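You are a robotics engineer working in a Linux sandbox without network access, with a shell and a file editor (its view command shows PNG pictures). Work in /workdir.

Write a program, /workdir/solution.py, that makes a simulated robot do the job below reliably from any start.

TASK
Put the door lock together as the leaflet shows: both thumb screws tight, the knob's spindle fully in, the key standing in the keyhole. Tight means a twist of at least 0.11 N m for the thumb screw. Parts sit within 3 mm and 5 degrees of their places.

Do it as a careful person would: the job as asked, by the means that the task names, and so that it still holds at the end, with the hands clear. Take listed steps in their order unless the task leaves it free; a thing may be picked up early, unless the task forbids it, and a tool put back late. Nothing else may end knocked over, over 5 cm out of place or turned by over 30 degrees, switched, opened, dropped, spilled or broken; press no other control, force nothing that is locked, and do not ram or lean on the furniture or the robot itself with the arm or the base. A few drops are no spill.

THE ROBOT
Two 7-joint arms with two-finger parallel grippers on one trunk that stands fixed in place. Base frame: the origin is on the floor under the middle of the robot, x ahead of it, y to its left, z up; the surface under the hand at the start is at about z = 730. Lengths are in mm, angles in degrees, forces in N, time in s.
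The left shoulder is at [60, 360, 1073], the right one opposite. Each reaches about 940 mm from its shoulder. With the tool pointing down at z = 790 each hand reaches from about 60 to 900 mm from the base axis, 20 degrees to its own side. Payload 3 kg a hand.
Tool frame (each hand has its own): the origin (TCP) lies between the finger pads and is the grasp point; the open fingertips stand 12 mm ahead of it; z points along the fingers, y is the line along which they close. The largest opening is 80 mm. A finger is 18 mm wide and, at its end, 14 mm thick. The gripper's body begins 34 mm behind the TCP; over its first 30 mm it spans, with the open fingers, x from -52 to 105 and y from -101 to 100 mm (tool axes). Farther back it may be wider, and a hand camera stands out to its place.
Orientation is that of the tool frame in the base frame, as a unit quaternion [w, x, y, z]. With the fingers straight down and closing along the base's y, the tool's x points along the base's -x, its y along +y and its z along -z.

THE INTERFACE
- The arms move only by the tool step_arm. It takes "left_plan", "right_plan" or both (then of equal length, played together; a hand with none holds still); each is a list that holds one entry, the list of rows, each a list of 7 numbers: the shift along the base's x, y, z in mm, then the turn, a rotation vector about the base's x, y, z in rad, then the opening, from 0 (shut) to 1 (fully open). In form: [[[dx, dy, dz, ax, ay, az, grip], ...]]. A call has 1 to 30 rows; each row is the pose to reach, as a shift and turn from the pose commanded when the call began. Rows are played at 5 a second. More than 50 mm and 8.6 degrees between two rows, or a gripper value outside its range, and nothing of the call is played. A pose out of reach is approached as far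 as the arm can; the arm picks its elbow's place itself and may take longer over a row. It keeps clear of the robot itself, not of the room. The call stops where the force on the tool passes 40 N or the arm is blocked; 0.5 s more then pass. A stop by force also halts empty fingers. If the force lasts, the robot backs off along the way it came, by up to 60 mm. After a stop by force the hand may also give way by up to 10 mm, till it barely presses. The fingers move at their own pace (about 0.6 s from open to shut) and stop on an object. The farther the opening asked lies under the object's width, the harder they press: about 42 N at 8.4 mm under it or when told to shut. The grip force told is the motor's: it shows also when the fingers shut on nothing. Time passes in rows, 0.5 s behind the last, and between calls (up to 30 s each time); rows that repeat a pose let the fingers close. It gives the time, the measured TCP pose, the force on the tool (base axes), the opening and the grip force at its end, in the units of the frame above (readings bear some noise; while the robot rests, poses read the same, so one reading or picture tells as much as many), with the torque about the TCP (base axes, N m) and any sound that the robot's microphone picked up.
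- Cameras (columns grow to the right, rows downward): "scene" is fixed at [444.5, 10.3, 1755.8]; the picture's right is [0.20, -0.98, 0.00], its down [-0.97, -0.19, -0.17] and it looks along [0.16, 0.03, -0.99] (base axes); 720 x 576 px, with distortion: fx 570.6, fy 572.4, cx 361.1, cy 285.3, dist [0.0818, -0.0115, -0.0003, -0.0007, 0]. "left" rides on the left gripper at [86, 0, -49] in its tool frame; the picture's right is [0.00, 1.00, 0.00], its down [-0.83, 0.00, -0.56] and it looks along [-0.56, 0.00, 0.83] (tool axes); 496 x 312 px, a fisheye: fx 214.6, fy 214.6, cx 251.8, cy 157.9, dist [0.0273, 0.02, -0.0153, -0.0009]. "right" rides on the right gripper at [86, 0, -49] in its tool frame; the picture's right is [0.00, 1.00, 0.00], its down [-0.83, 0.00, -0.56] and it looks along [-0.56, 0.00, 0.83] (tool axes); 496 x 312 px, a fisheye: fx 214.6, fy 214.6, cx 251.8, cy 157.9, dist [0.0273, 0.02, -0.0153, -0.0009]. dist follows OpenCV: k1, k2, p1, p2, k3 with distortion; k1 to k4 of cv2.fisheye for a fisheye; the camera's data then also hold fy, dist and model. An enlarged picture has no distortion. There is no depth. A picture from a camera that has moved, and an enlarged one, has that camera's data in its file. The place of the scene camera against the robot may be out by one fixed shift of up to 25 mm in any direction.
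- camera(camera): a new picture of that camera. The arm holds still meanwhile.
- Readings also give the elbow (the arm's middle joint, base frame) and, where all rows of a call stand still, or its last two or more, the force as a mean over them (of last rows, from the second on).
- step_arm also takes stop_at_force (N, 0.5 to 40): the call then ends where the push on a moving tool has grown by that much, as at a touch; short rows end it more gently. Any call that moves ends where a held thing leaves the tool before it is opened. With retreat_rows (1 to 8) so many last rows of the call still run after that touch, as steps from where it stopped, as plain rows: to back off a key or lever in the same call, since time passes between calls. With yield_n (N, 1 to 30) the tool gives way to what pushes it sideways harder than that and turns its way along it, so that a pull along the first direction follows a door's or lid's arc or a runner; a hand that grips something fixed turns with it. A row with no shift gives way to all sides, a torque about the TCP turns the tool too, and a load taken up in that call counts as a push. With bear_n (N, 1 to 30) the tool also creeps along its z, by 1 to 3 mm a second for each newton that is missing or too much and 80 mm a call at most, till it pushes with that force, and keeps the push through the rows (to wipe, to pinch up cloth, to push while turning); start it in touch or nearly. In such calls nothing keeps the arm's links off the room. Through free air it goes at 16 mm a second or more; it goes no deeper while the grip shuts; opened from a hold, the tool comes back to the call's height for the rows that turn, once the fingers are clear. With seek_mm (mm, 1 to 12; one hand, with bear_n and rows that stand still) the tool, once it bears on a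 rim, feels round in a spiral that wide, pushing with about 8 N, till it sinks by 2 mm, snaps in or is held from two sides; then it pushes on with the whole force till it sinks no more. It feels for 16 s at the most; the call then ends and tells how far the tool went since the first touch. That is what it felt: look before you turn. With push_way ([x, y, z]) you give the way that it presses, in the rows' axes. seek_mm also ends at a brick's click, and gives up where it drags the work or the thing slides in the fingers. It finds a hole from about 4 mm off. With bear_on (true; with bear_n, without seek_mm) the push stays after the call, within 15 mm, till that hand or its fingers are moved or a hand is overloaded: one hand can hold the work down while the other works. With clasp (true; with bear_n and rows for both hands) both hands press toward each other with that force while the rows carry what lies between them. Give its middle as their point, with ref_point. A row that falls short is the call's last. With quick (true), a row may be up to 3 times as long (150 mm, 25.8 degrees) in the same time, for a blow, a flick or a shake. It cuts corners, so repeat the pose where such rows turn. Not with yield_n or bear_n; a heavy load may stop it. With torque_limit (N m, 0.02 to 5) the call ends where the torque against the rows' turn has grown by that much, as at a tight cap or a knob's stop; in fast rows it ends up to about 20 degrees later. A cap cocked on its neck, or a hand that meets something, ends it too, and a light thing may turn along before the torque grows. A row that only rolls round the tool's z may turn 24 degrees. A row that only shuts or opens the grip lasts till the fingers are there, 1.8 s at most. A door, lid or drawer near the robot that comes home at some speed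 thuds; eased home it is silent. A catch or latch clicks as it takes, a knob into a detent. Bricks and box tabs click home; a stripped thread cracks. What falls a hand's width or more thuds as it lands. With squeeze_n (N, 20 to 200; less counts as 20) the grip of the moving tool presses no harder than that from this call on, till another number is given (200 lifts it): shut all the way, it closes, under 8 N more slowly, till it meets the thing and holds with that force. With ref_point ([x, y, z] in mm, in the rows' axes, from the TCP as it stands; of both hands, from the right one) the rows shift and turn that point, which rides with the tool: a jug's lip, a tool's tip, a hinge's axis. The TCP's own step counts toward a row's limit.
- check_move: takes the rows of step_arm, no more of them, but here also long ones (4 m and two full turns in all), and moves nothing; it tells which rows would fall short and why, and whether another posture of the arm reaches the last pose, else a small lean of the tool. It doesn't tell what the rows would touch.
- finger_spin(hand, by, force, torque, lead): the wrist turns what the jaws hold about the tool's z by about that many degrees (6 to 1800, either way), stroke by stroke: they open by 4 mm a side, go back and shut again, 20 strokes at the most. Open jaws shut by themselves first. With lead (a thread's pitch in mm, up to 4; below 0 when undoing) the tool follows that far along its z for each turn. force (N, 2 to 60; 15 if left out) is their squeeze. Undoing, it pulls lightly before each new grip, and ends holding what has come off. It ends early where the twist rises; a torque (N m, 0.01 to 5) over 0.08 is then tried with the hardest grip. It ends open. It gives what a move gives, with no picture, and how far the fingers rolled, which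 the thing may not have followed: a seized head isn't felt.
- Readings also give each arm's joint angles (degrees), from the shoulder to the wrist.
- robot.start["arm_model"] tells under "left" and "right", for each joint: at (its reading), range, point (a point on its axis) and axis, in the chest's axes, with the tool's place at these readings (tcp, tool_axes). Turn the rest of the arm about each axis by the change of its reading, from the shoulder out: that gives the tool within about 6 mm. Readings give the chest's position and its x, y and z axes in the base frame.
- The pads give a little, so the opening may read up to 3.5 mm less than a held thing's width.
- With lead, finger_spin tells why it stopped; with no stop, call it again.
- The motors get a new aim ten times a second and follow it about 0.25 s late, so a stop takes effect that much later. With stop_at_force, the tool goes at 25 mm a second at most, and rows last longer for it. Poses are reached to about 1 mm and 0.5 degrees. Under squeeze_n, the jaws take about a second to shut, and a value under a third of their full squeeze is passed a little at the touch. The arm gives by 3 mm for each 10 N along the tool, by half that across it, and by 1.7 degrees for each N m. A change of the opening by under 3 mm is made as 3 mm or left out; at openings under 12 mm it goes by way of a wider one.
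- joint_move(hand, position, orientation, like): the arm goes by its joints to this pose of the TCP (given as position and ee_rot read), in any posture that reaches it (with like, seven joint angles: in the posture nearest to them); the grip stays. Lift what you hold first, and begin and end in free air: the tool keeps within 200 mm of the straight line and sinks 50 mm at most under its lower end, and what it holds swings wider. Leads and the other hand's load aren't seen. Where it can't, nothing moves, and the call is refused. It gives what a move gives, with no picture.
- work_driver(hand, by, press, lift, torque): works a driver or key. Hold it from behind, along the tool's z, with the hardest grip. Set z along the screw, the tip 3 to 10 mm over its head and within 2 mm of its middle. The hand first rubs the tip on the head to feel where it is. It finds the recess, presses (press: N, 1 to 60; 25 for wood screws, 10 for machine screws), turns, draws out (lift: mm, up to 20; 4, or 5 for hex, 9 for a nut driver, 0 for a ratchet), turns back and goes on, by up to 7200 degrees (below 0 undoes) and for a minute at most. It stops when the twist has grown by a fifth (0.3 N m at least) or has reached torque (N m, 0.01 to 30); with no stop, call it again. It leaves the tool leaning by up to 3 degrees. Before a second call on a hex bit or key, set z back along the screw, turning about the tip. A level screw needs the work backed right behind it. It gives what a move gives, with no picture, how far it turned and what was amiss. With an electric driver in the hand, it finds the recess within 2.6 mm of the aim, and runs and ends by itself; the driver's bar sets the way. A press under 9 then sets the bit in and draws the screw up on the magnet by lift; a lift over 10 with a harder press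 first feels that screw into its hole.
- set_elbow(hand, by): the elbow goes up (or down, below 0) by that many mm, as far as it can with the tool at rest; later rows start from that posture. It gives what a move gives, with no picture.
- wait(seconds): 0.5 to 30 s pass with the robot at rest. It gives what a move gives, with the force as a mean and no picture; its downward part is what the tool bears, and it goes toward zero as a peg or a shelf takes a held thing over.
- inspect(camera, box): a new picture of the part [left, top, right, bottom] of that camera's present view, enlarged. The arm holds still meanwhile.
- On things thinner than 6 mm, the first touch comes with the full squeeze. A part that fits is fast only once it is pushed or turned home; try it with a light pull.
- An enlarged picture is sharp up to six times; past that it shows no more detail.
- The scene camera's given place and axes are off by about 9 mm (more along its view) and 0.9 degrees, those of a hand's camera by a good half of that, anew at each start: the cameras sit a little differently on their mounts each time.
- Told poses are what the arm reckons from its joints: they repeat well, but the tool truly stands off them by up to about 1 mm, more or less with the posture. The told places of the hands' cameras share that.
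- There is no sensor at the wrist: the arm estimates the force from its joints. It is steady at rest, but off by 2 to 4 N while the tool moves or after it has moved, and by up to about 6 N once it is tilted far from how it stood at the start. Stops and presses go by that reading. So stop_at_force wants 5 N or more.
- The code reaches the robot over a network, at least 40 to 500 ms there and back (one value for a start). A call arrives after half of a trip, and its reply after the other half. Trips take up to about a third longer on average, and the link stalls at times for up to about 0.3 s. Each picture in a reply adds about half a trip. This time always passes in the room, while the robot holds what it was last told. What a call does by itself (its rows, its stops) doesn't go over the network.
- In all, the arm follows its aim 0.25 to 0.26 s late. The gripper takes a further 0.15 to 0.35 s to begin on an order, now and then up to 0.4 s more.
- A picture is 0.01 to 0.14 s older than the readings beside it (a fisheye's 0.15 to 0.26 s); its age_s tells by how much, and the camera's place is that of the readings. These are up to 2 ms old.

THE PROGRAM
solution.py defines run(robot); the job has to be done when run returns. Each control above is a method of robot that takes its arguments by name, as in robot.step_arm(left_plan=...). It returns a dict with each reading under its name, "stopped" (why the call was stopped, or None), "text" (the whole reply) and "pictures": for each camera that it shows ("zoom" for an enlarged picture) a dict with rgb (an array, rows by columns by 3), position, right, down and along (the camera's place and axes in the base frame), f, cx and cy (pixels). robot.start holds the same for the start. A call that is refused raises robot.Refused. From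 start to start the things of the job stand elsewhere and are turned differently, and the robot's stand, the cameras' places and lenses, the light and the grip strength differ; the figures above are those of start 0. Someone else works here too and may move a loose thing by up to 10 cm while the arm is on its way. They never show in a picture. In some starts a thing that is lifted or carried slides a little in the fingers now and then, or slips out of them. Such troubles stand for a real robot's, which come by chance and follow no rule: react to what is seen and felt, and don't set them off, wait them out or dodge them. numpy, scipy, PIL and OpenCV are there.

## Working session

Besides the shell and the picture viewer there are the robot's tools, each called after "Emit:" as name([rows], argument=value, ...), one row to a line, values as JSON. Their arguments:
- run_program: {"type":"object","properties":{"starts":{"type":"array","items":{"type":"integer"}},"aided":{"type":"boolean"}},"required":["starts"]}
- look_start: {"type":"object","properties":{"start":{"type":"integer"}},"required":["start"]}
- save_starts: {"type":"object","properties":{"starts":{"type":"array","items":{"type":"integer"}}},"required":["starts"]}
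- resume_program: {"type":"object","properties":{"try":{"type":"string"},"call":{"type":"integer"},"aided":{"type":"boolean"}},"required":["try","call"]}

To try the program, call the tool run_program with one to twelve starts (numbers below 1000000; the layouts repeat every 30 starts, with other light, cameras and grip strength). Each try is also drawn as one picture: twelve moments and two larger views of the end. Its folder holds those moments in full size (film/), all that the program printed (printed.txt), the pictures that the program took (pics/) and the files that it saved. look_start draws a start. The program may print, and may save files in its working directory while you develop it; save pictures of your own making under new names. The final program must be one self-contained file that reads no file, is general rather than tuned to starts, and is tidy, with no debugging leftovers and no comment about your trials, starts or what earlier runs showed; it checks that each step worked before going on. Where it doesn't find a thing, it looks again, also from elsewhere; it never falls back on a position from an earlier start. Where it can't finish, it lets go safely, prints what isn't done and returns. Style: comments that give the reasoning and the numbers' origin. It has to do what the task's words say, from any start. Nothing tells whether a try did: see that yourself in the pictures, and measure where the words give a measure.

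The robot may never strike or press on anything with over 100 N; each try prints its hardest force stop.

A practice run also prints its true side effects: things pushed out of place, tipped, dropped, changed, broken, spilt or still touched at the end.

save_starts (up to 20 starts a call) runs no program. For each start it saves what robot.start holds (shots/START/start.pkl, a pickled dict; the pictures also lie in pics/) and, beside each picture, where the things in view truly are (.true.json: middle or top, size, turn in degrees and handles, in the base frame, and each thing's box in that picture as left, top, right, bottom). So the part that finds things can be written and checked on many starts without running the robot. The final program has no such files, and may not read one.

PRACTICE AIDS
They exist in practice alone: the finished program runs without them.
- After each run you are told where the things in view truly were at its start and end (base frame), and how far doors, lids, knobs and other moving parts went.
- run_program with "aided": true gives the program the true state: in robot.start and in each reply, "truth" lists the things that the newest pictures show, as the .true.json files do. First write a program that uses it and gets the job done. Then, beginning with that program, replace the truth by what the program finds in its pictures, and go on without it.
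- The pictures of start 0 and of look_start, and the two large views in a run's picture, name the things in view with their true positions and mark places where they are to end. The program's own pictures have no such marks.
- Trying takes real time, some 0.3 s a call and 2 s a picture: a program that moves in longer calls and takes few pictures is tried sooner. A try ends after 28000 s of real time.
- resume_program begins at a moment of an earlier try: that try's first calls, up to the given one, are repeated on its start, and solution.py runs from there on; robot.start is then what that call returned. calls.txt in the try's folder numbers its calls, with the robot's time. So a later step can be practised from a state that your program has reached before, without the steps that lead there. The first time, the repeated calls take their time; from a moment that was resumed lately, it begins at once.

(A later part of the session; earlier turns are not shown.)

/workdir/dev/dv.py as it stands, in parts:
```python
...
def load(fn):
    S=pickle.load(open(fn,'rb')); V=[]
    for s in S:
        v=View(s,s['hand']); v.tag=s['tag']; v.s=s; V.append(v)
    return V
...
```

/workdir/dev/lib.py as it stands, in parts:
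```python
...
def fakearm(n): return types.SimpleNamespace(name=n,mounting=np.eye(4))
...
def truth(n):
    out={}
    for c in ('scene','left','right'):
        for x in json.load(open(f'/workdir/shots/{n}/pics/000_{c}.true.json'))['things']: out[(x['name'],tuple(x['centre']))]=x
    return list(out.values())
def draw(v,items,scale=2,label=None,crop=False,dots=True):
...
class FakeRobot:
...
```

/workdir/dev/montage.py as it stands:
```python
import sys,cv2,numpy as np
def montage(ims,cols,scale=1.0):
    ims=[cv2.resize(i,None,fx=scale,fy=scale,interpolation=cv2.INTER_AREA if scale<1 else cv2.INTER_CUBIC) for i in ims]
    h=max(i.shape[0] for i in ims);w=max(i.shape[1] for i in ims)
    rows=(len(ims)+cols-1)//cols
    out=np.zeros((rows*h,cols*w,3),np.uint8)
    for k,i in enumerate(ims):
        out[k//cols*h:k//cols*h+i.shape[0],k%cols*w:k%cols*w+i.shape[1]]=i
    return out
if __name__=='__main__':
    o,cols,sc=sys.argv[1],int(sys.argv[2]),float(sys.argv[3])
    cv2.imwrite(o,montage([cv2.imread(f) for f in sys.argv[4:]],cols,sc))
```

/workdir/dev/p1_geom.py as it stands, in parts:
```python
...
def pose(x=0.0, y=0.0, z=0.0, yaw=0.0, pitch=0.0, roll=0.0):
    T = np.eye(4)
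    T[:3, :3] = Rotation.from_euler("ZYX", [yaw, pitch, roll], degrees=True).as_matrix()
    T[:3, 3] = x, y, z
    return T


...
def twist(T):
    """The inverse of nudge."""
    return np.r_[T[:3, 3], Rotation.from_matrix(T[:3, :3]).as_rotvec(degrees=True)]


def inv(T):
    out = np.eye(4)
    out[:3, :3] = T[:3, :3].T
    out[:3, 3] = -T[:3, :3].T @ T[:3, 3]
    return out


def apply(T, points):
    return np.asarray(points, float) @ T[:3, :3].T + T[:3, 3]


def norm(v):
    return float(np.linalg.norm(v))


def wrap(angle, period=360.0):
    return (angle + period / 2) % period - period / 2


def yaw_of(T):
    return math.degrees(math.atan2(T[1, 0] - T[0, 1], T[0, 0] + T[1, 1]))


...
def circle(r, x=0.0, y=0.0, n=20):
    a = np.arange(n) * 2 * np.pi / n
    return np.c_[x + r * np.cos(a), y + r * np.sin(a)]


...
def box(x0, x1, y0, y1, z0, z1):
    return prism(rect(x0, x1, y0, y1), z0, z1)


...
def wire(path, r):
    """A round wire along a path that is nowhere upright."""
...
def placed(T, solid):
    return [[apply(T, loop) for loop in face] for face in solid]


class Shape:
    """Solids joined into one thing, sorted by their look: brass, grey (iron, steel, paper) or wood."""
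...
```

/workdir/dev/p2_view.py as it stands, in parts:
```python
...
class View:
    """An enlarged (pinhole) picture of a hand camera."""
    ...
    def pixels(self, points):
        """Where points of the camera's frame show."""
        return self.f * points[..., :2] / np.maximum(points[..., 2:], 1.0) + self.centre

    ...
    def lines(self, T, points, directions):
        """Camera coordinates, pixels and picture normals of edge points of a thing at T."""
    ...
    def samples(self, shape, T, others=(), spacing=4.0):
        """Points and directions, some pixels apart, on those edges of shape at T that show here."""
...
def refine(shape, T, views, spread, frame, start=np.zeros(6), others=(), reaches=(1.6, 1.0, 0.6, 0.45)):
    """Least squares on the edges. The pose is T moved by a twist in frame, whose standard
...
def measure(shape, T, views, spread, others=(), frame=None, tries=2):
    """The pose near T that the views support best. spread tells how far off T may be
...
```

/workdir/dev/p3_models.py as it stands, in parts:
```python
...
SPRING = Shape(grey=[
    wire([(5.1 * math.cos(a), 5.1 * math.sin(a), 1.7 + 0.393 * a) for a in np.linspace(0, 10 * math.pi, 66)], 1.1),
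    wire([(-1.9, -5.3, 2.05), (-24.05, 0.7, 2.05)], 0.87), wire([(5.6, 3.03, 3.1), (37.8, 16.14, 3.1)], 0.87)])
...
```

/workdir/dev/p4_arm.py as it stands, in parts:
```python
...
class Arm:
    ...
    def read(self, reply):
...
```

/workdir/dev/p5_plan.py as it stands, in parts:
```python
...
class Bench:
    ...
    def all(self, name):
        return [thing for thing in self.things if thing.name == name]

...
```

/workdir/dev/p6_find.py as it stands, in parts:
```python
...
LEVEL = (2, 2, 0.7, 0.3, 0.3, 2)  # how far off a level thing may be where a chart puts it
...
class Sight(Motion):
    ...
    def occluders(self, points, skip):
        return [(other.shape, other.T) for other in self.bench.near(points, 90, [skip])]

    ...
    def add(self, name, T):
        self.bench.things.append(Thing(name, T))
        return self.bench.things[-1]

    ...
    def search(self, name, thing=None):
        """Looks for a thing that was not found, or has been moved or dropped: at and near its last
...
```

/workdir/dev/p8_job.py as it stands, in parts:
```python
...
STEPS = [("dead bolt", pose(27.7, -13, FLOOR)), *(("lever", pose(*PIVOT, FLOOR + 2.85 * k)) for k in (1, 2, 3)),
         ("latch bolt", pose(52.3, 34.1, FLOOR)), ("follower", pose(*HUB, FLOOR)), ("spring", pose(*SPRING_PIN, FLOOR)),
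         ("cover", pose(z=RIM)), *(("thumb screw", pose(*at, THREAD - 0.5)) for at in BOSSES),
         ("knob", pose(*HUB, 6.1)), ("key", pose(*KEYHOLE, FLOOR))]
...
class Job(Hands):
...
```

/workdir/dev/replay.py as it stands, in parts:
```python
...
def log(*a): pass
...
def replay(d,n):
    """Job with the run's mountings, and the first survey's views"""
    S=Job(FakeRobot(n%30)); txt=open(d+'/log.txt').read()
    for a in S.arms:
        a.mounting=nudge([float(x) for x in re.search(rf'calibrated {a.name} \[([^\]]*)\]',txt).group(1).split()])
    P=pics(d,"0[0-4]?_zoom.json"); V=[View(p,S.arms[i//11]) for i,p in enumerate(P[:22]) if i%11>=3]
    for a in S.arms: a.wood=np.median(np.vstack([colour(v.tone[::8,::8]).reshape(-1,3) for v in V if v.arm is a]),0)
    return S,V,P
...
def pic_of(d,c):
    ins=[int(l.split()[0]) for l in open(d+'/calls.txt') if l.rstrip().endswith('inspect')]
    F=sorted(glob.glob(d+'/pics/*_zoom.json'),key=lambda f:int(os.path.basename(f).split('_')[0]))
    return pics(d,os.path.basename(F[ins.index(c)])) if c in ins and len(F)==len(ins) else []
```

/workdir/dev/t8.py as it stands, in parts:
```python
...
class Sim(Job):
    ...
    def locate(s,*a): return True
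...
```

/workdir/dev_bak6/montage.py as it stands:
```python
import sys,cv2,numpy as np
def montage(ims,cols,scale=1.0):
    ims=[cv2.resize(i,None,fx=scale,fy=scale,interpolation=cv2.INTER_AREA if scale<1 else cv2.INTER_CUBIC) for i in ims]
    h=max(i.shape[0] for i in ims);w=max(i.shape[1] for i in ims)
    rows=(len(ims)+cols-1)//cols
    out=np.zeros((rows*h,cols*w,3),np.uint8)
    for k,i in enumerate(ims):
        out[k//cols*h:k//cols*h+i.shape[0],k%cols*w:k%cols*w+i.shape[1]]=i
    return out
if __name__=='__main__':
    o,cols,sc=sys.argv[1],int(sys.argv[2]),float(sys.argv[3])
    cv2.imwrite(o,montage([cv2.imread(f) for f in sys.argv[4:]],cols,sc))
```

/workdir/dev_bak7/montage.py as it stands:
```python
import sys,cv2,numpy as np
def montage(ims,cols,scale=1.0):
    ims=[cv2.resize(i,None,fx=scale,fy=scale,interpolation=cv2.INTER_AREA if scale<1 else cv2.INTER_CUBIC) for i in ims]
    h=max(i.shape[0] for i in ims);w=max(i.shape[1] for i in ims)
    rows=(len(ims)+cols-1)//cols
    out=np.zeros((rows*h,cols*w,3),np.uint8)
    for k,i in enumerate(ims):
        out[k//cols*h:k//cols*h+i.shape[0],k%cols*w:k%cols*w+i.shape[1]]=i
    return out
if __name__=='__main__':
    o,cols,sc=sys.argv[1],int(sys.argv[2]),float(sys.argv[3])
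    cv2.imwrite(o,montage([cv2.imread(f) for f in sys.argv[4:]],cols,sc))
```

View /workdir/out/m.png

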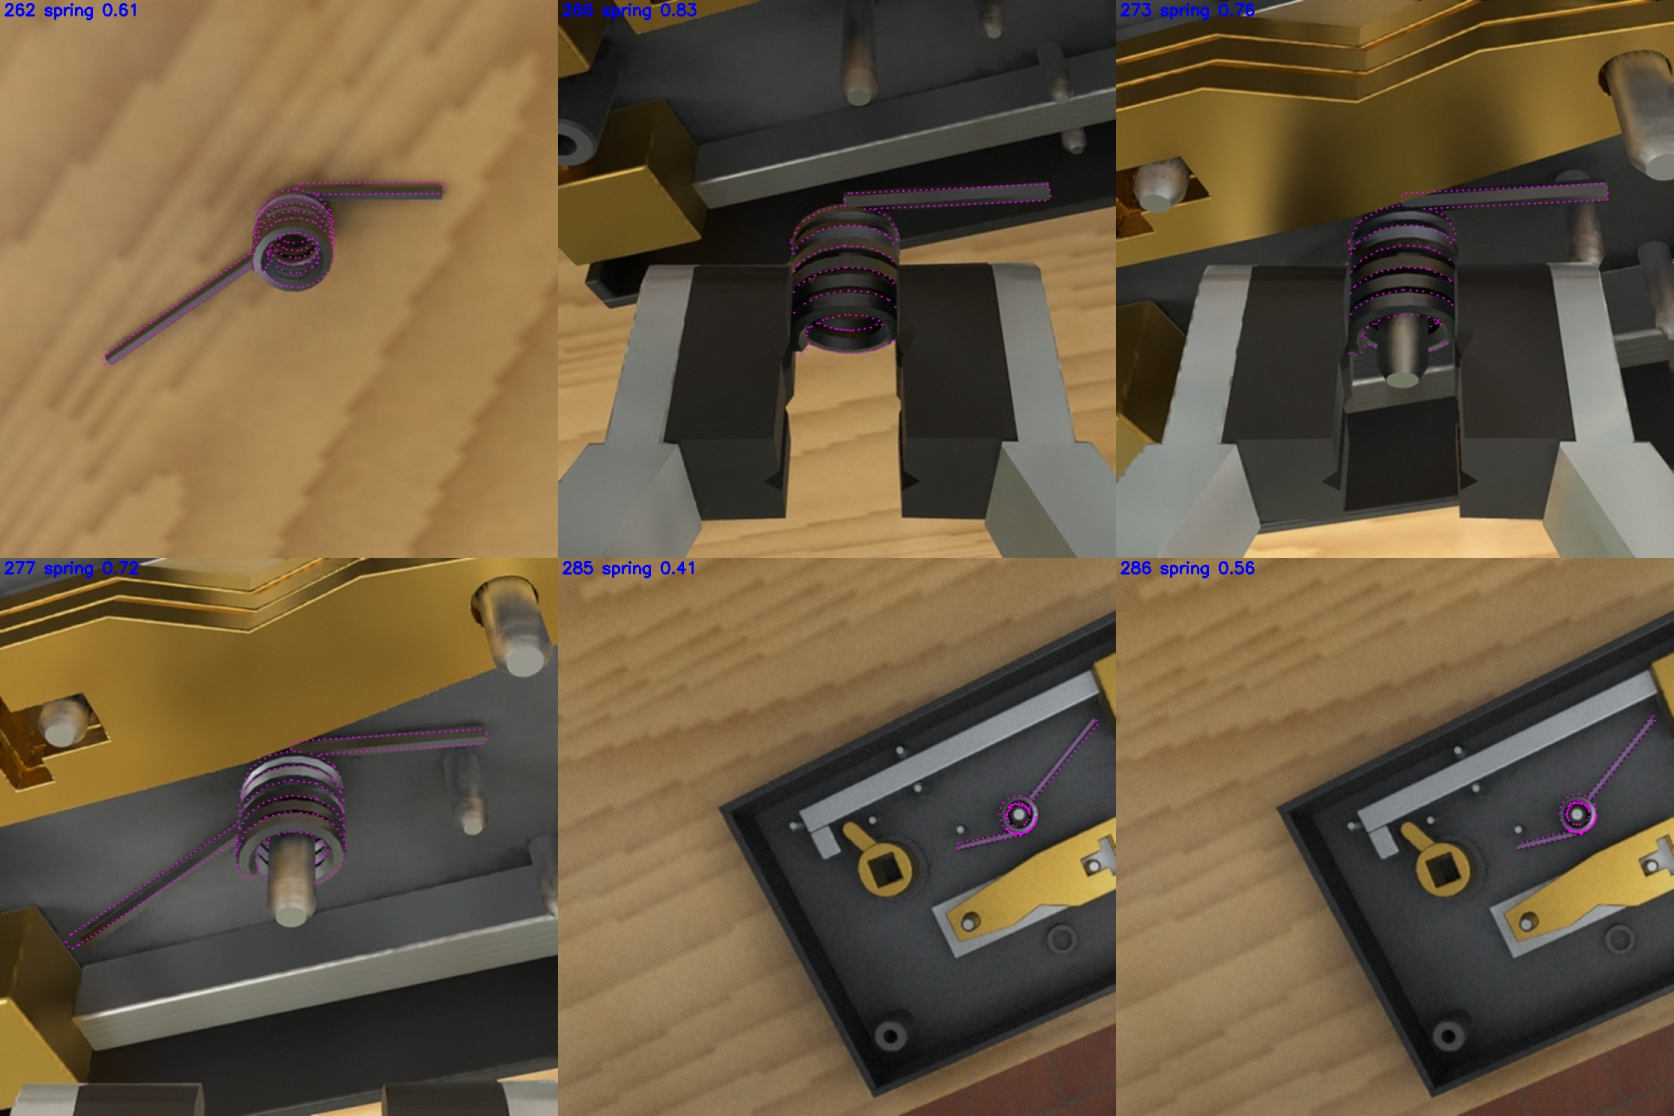

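```bash
cd /workdir && cat > dev/t23.py <<'E'
exec(open('/workdir/dev/replay.py').read())
def state(d,n,k):
    S=Job(FakeRobot(n%30)); st=pickle.load(open(f'{d}/state_{k}.pkl','rb'))
    S.bench.table,S.bench.outline=st['table'],st['outline']
    for nm,T,seat in st['things']: S.add(nm,T).seat=seat
    S.case=S.bench.all('case')[0]
    for a,(m,w,b,o) in zip(S.arms,st['arms']): a.mounting,a.wood=m,w
    return S
if __name__=='__main__':
  ims=[]
  for n in map(int,sys.argv[1:]):
    d=f'/workdir/runs/033_start{n}'; S=state(d,n,7); txt=open(d+'/log.txt').read()
    c=int(re.search(r'c(\d+)\] seated spring',txt).group(1)); side=re.findall(r'== spring (\w+)',txt)[-1]
    arm=S.arms[side=='right']; sp=S.bench.all('spring')[0]
    v=View(pic_of(d,c)[0],arm); vs=[View(p,arm) for k in range(c-6,c) for p in pic_of(d,k)]; vs=[w for w in vs if norm(w.told[:3,3]-v.told[:3,3])<0.5]
    S.locate(S.case,vs,LEVEL); seat=S.case.T@STEPS[6][1]; oth=S.occluders(sp.points,sp)
    print(n,'views',len(vs))
    for yaw in range(-4,7):
        f=refine(SPRING,seat@pose(yaw=yaw),[v],np.array([1,1,0.7,0.3,0.3,0.05]),seat,others=oth)
        print('  ',yaw,round(f.support,3),twist(inv(seat)@f.T))
        if yaw in (1,4): ims.append(draw(v,[(SPRING,f.T)],3,f'{n} {yaw}',True))
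  for k,im in enumerate(ims): cv2.imwrite(f'/workdir/out/s{k}.png',im)
E
OMP_NUM_THREADS=1 python dev/t23.py 133 134 && python dev/montage.py out/m.png 2 0.7 out/s0.png out/s1.png out/s2.png out/s3.png
```

```text
133 views 4
   -4 0.549 [-0.06 -0.05 -0.02  0.01 -0.   -4.  ]
   -3 0.569 [-0.05 -0.06 -0.02  0.01 -0.   -3.  ]
   -2 0.617 [-0.07 -0.07 -0.03  0.01 -0.01 -2.  ]
   -1 0.639 [-0.03 -0.05 -0.02  0.01 -0.01 -1.  ]
   0 0.658 [-0.05 -0.11 -0.02  0.01 -0.01  0.  ]
   1 0.705 [-0.01 -0.12 -0.04  0.02 -0.01  1.  ]
   2 0.661 [ 0.01 -0.13 -0.03  0.01  0.01  2.  ]
   3 0.698 [-0.04 -0.13 -0.04  0.02 -0.02  3.  ]
   4 0.626 [-0.04 -0.01 -0.02  0.01  0.    4.  ]
   5 0.674 [-0.04 -0.1  -0.02  0.01  0.    5.  ]
   6 0.651 [-0.01 -0.03  0.    0.01  0.    6.  ]
134 views 4
   -4 0.526 [-0.16  0.04 -0.01  0.   -0.   -4.  ]
   -3 0.559 [-0.17  0.02 -0.02  0.   -0.   -3.  ]
   -2 0.597 [-0.14 -0.02 -0.03  0.   -0.01 -2.  ]
   -1 0.61 [-0.17  0.01 -0.02  0.   -0.01 -1.  ]
   0 0.632 [-0.15 -0.01 -0.04  0.    0.   -0.  ]
   1 0.686 [-0.2  -0.02 -0.03  0.   -0.01  1.  ]
   2 0.651 [-0.04 -0.07 -0.04 -0.01  0.01  2.  ]
   3 0.682 [-0.1   0.03  0.    0.01 -0.01  3.  ]
   4 0.622 [-0.02 -0.01 -0.04 -0.01  0.01  4.  ]
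   5 0.62 [-0.07  0.04  0.    0.    0.    5.  ]
   6 0.584 [-0.01  0.02 -0.    0.    0.01  6.  ]
```

View /workdir/out/m.png

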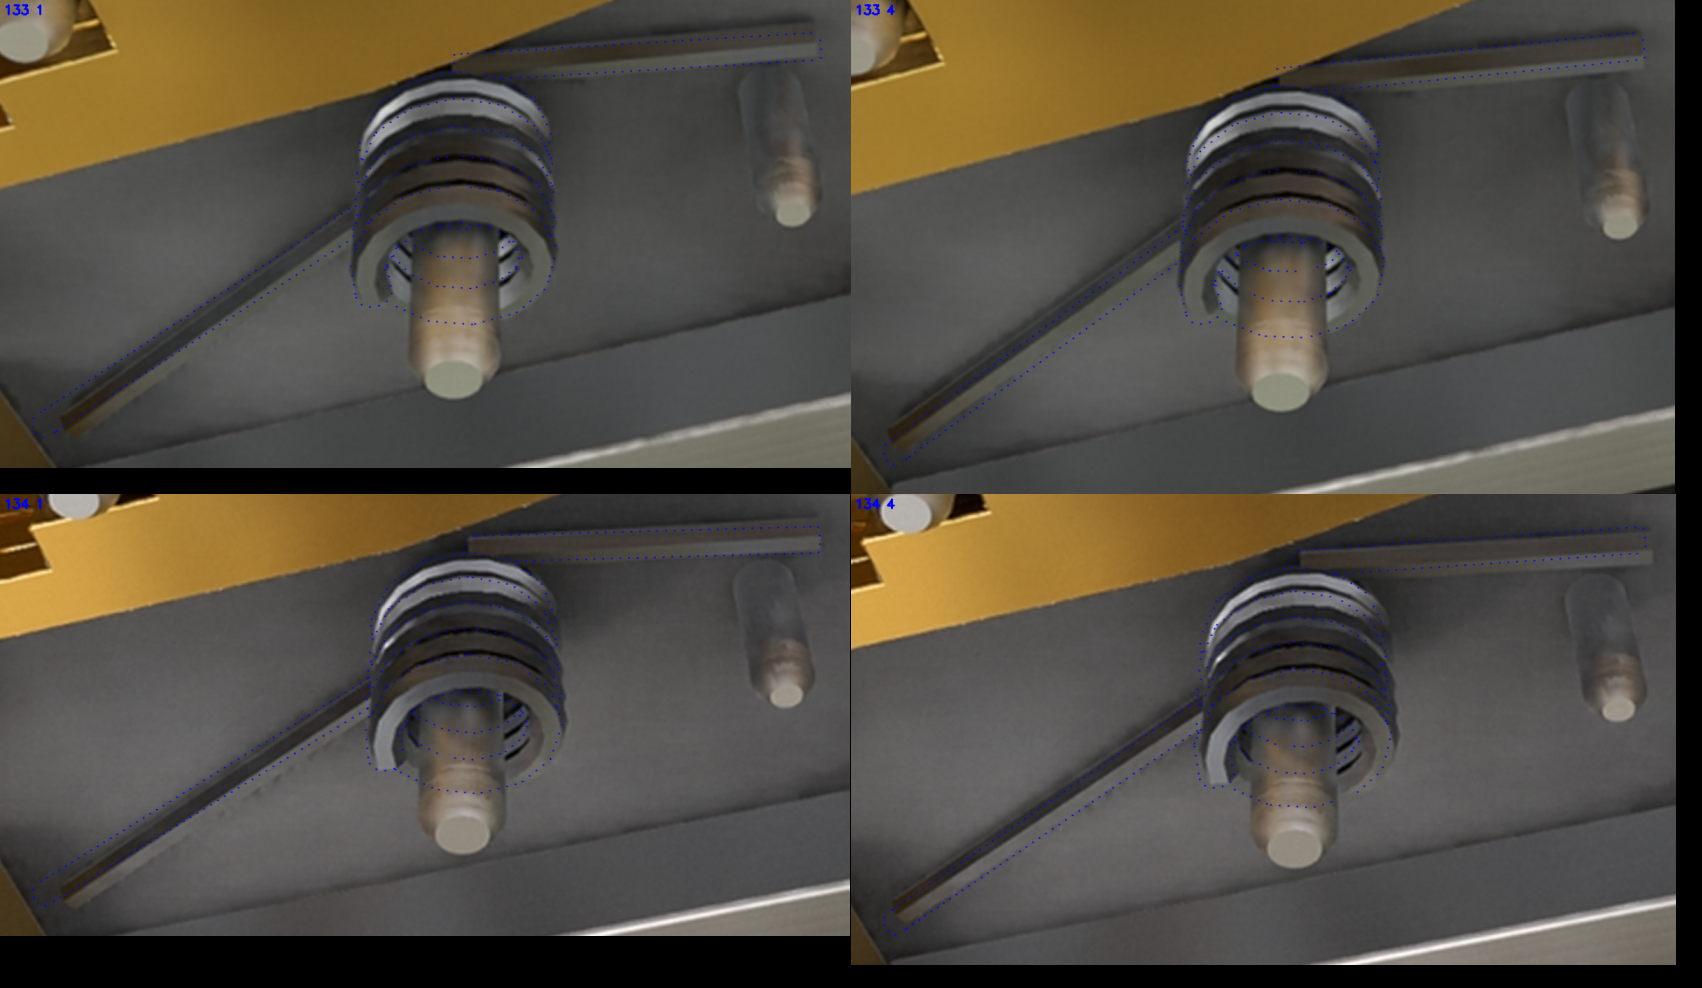

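```bash
cd /workdir && cat > dev/t24.py <<'E'
exec(open('/workdir/dev/t23.py').read().split("if __name__")[0])
# rectified pictures of the spring on the table at leg height, in the fitted spring's frame
ims=[]; data=[]
for run,n in [('033',131),('033',132),('033',133),('033',134),('033',137),('033',138),('033',140),('033',141),('030',121),('030',123),('030',129),('030',135)]:
    d=f'/workdir/runs/{run}_start{n}'; S=state(d,n,6); txt=open(d+'/log.txt').read()
    m=re.search(r'== spring (\w+).*\n(?:.*unw.*\n)*.*c(\d+)\]   fit \d+ spring  v1.*\n.*c(\d+)\]   fit \d+ spring  v2',txt)
    if not m: print('none',n); continue
    arm=S.arms[m.group(1)=='right']; sp=S.bench.all('spring')[0]
    V=[View(pic_of(d,int(c))[0],arm) for c in m.groups()[1:]]
    f=measure(SPRING,sp.T,V,(2,2,1,0.3,0.3,3),tries=4); 
    t=[x for x in truth(n%30) if 'spring' in x['name']][0]
    print(n,round(f.support,2),'yaw',round(yaw_of(f.T),1),'true',t['yaw'],t['size'] if 'size' in t else '',apply(f.T,SPRING.middle),t['centre'])
    data.append((n,V,f.T,t))
    v=V[1]; sc=14; seen=inv(v.camera)@f.T@pose(-30,22,2.5)@np.diag([1/sc,-1/sc,1,1])
    H=np.array([[v.f,0,v.centre[0]],[0,v.f,v.centre[1]],[0,0,1]])@seen[:3,[0,1,3]]
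    im=cv2.warpPerspective(v.rgb[:,:,::-1].copy(),H,(72*sc,34*sc),flags=cv2.INTER_CUBIC|cv2.WARP_INVERSE_MAP)
    p,_=v.samples(SPRING,f.T,(),3); uv=v.pixels(apply(inv(v.camera)@f.T,p)); q=cv2.perspectiveTransform(uv[None],np.linalg.inv(H))[0]
    for x in q: cv2.circle(im,tuple(np.int32(x*16)),16,(255,0,255),-1,cv2.LINE_AA,4)
    cv2.putText(im,str(n),(5,20),0,0.7,(255,0,0),2); ims.append(im)
cv2.imwrite('/workdir/out/m.png',np.vstack([np.hstack(ims[k:k+2]) for k in range(0,8,2)]))
pickle.dump([(n,[(v.rgb,v.f,v.centre,v.camera) for v in V],T,t) for n,V,T,t in data],open('/workdir/out/spr.pkl','wb'))
E
OMP_NUM_THREADS=1 python dev/t24.py
```

```text
131 0.66 yaw 170.6 true 171.0 [62.0, 24.0, 14.0] [ 586.5  -292.11  736.62] [586.0, -291.0, 737.0]
132 0.74 yaw -88.2 true -87.0 [62.0, 24.0, 14.0] [576.53 -32.59 737.02] [577.0, -35.0, 737.0]
133 0.59 yaw -129.7 true -129.0 [62.0, 24.0, 14.0] [751.71 -16.   736.67] [751.0, -16.0, 737.0]
134 0.65 yaw 85.5 true 86.0 [62.0, 24.0, 14.0] [565.03 -94.79 738.03] [564.0, -96.0, 737.0]
137 0.69 yaw 61.3 true 62.0 [62.0, 24.0, 14.0] [535.03 203.78 737.15] [535.0, 204.0, 737.0]
138 0.66 yaw 103.3 true 103.0 [62.0, 24.0, 14.0] [ 567.63 -383.5   736.66] [568.0, -384.0, 737.0]
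140 0.68 yaw 45.7 true 46.0 [62.0, 24.0, 14.0] [ 811.68 -335.13  736.44] [812.0, -335.0, 737.0]
141 0.72 yaw -164.5 true -164.0 [62.0, 24.0, 14.0] [ 557.16 -276.94  736.94] [557.0, -276.0, 737.0]
121 0.67 yaw -9.0 true -9.0 [62.0, 24.0, 14.0] [611.75 223.91 737.64] [611.0, 224.0, 737.0]
123 0.71 yaw 78.3 true 79.0 [62.0, 24.0, 14.0] [567.13 268.2  737.23] [568.0, 269.0, 737.0]
129 0.72 yaw -162.5 true -162.0 [62.0, 24.0, 14.0] [580.11 -99.39 736.91] [579.0, -98.0, 737.0]
135 0.69 yaw -148.2 true -148.0 [62.0, 24.0, 14.0] [602.43 217.38 736.84] [603.0, 218.0, 737.0]
```

View /workdir/out/m.png

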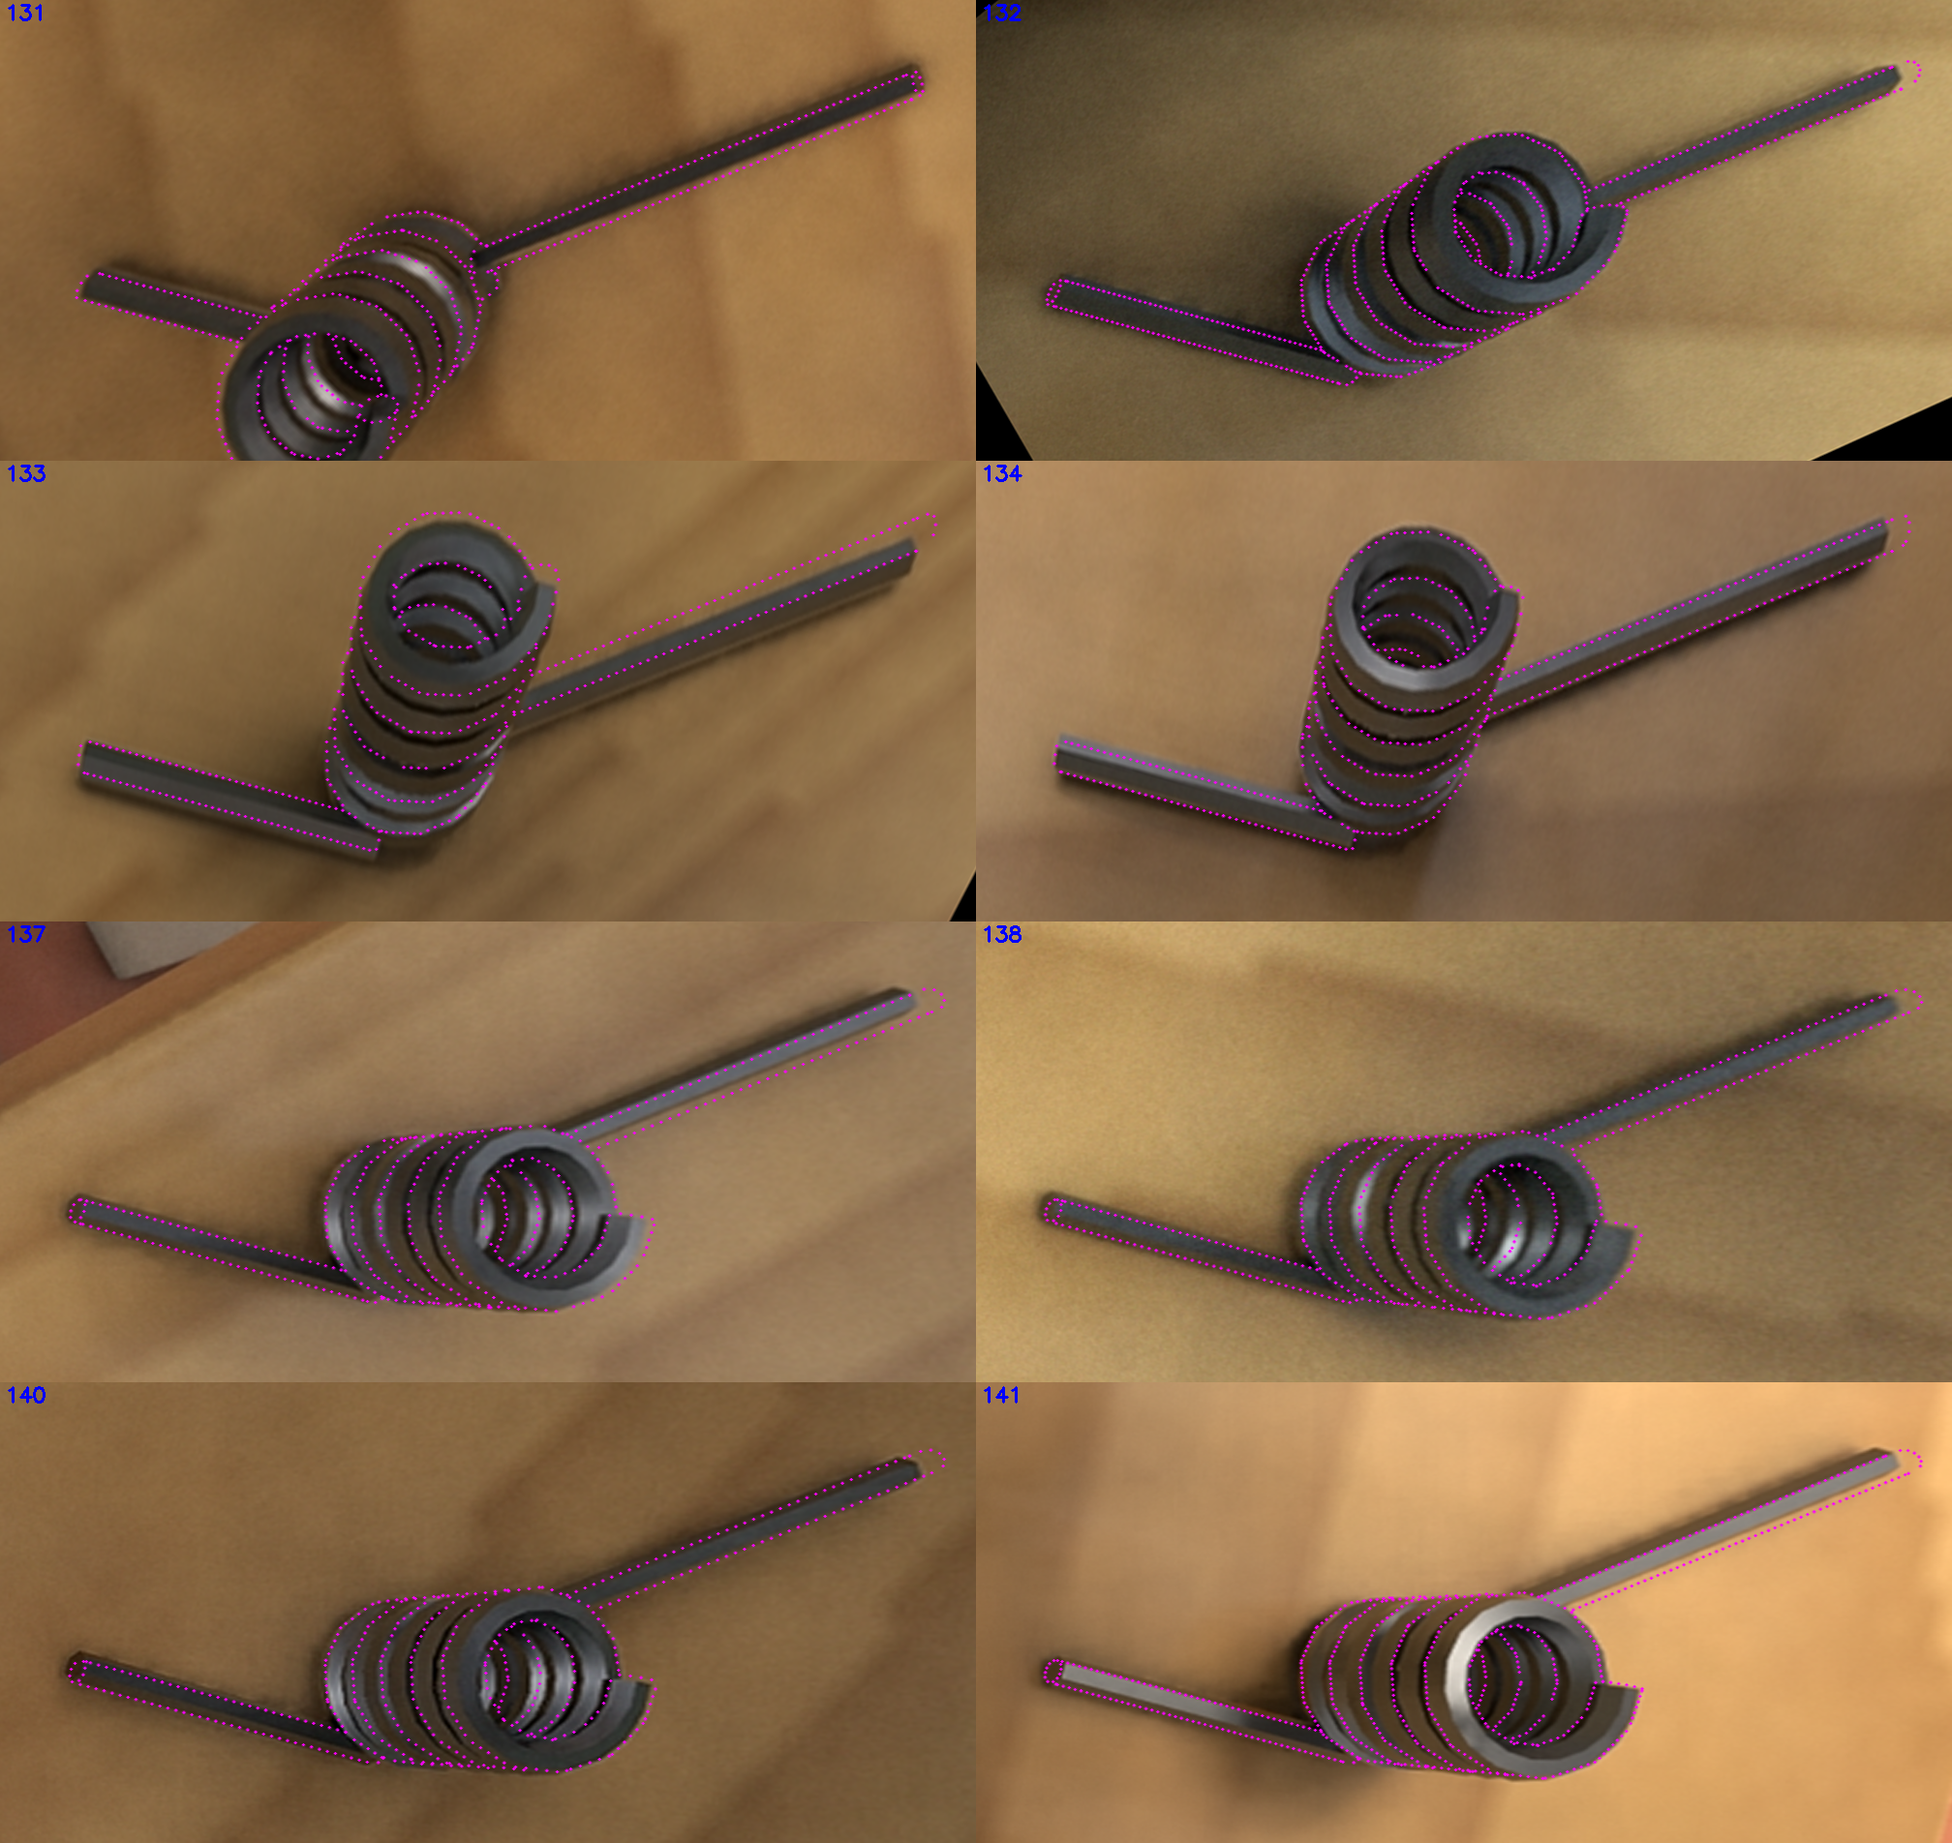

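```bash
cd /workdir && cat > dev/t25.py <<'E'
exec(open('/workdir/dev/lib.py').read())
from scipy.optimize import minimize
D=pickle.load(open('/workdir/out/spr.pkl','rb')); data=[]
for n,V,T,t in D:
    vs=[]
    for rgb,f,c,cam in V:
        v=View(dict(rgb=rgb,f=f,cx=c[0],cy=c[1],right=cam[:3,0],down=cam[:3,1],along=cam[:3,2],position=cam[:3,3]),fakearm('l')); vs.append(v)
    data.append([n,vs,T,t])
def coil(p): return wire([(p[0]*math.cos(a),p[0]*math.sin(a),p[1]+p[2]*a) for a in np.linspace(0,10*math.pi,66)],p[3])
def leg(yaw,off,x0,x1,hw,z0,z1): return placed(pose(yaw=yaw),box(x0,x1,off-hw,off+hw,z0,z1))
P=np.array([164.85,5.6,0.45,23.4,0.75,0.9,2.9, 22.15,0.7,6,39.6,0.75,0.9,2.9])
C=np.array([5.1,1.7,0.393,1.1]); COIL=Shape(grey=[coil(C)])
def score(sh,others):
    tot=0;cnt=0
    for n,vs,T,t in data:
        v=vs[1]
        p,d=v.samples(sh,T,[(o,T) for o in others],3)
        _,uv,nm=v.lines(T,p,d)
        a,b=(cv2.remap(v.tone,np.float32(uv+k*nm)[None],None,cv2.INTER_LINEAR)[0] for k in (-1,1))
        g=np.linalg.norm(a-b,axis=1)/2; tot+=np.sqrt(g).sum(); cnt+=len(g)
    return tot/cnt
def full(P): return Shape(grey=[coil(C),leg(*P[:7]),leg(*P[7:])])
for it in range(4):
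    for k0 in (0,7):
        best=score(Shape(grey=[leg(*P[k0:k0+7])]),[COIL])
        for step in (0.4,0.2,0.1):
            for rep in range(3):
                for dv in [np.eye(7)[k] for k in (0,1,3,4,5,6)]+[np.array([0,0,0,0,0,1,1]),np.array([2,-0.6,0,0,0,0,0])]:
                    for s in (step,-step):
                        Q=P.copy(); Q[k0:k0+7]+=s*dv
                        if Q[k0+4]<0.4 or Q[k0+6]-Q[k0+5]<0.8: continue
                        sc=score(Shape(grey=[leg(*Q[k0:k0+7])]),[COIL])
                        if sc>best: best,P=sc,Q
        print(it,round(best,4),P[k0:k0+7],flush=True)
    sh=full(P); S=[]
    for e in data:
        f=measure(sh,e[2],e[1],(1,1,0.7,0.2,0.2,1.5),tries=4); e[2]=f.T; S.append((f.support,wrap(yaw_of(f.T)-e[3]['yaw']),f.T[2,3]))
    print(np.array(S).T)
pickle.dump(P,open('/workdir/out/legs.pkl','wb'))
ims=[]
for n,V,T,t in data[:8]:
    v=V[1]; sc=14; seen=inv(v.camera)@T@pose(-30,22,2.5)@np.diag([1/sc,-1/sc,1,1])
    H=np.array([[v.f,0,v.centre[0]],[0,v.f,v.centre[1]],[0,0,1]])@seen[:3,[0,1,3]]
    im=cv2.warpPerspective(v.rgb[:,:,::-1].copy(),H,(72*sc,34*sc),flags=cv2.INTER_CUBIC|cv2.WARP_INVERSE_MAP)
    p,_=v.samples(sh,T,(),4); uv=v.pixels(apply(inv(v.camera)@T,p)); q=cv2.perspectiveTransform(uv[None],np.linalg.inv(H))[0]
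    for x in q: cv2.circle(im,tuple(np.int32(x*16)),16,(255,0,255),-1,cv2.LINE_AA,4)
    ims.append(im)
cv2.imwrite('/workdir/out/m.png',cv2.resize(np.vstack([np.hstack(ims[k:k+2]) for k in range(0,6,2)]),None,fx=0.8,fy=0.8,interpolation=cv2.INTER_AREA))
E
OMP_NUM_THREADS=1 timeout 570 python dev/t25.py
```

```text
0 0.3367 [164.95   5.14   0.45  23.5    0.65   1.     2.9 ]
0 0.3548 [22.05  0.7   6.   41.    0.75  0.1   2.5 ]
[[  0.68   0.76   0.58   0.7    0.71   0.7    0.72   0.78   0.65   0.71   0.74   0.76]
 [ -0.01  -0.81  -0.49   0.69  -0.28   0.12  -0.61  -0.26   0.22  -0.07  -0.57  -0.1 ]
 [728.52 729.26 728.45 730.05 729.22 728.78 728.42 728.93 729.58 729.38 728.89 729.11]]
1 0.348 [164.45   5.26   0.45  23.4    0.55   0.9    2.9 ]
1 0.3796 [22.05  0.76  6.   40.9   0.65 -0.2   2.7 ]
[[  0.66   0.73   0.59   0.75   0.73   0.7    0.73   0.74   0.66   0.72   0.75   0.77]
 [ -0.12  -0.8   -0.99   0.83  -0.24   0.44  -0.66  -0.01   0.7   -0.05  -0.78   0.01]
 [728.56 729.45 728.2  729.84 729.06 728.83 728.34 728.99 729.47 729.39 728.76 729.21]]
2 0.3458 [164.45   5.2    0.45  23.4    0.55   0.8    2.9 ]
2 0.3914 [21.95  0.88  6.   40.9   0.65 -0.1   2.7 ]
[[  0.68   0.75   0.6    0.76   0.73   0.71   0.73   0.79   0.67   0.72   0.75   0.77]
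 [ -0.22  -0.87  -0.89   0.75  -0.33   0.48  -0.68   0.02   0.55   0.17  -0.67  -0.24]
 [728.42 729.65 728.07 729.75 728.94 728.87 728.27 729.08 729.27 729.4  728.62 729.2 ]]
3 0.3532 [164.65   5.14   0.45  23.5    0.55   0.8    2.9 ]
3 0.3863 [22.05  0.88  6.   40.9   0.65 -0.    2.8 ]
[[  0.68   0.74   0.61   0.77   0.73   0.7    0.74   0.79   0.67   0.74   0.75   0.77]
 [ -0.21  -0.97  -1.29   0.66  -0.15   0.58  -0.68  -0.06   0.5   -0.08  -0.6   -0.14]
 [728.35 729.64 727.84 729.66 728.99 728.91 728.25 729.09 729.18 729.39 728.5  729.26]]
```

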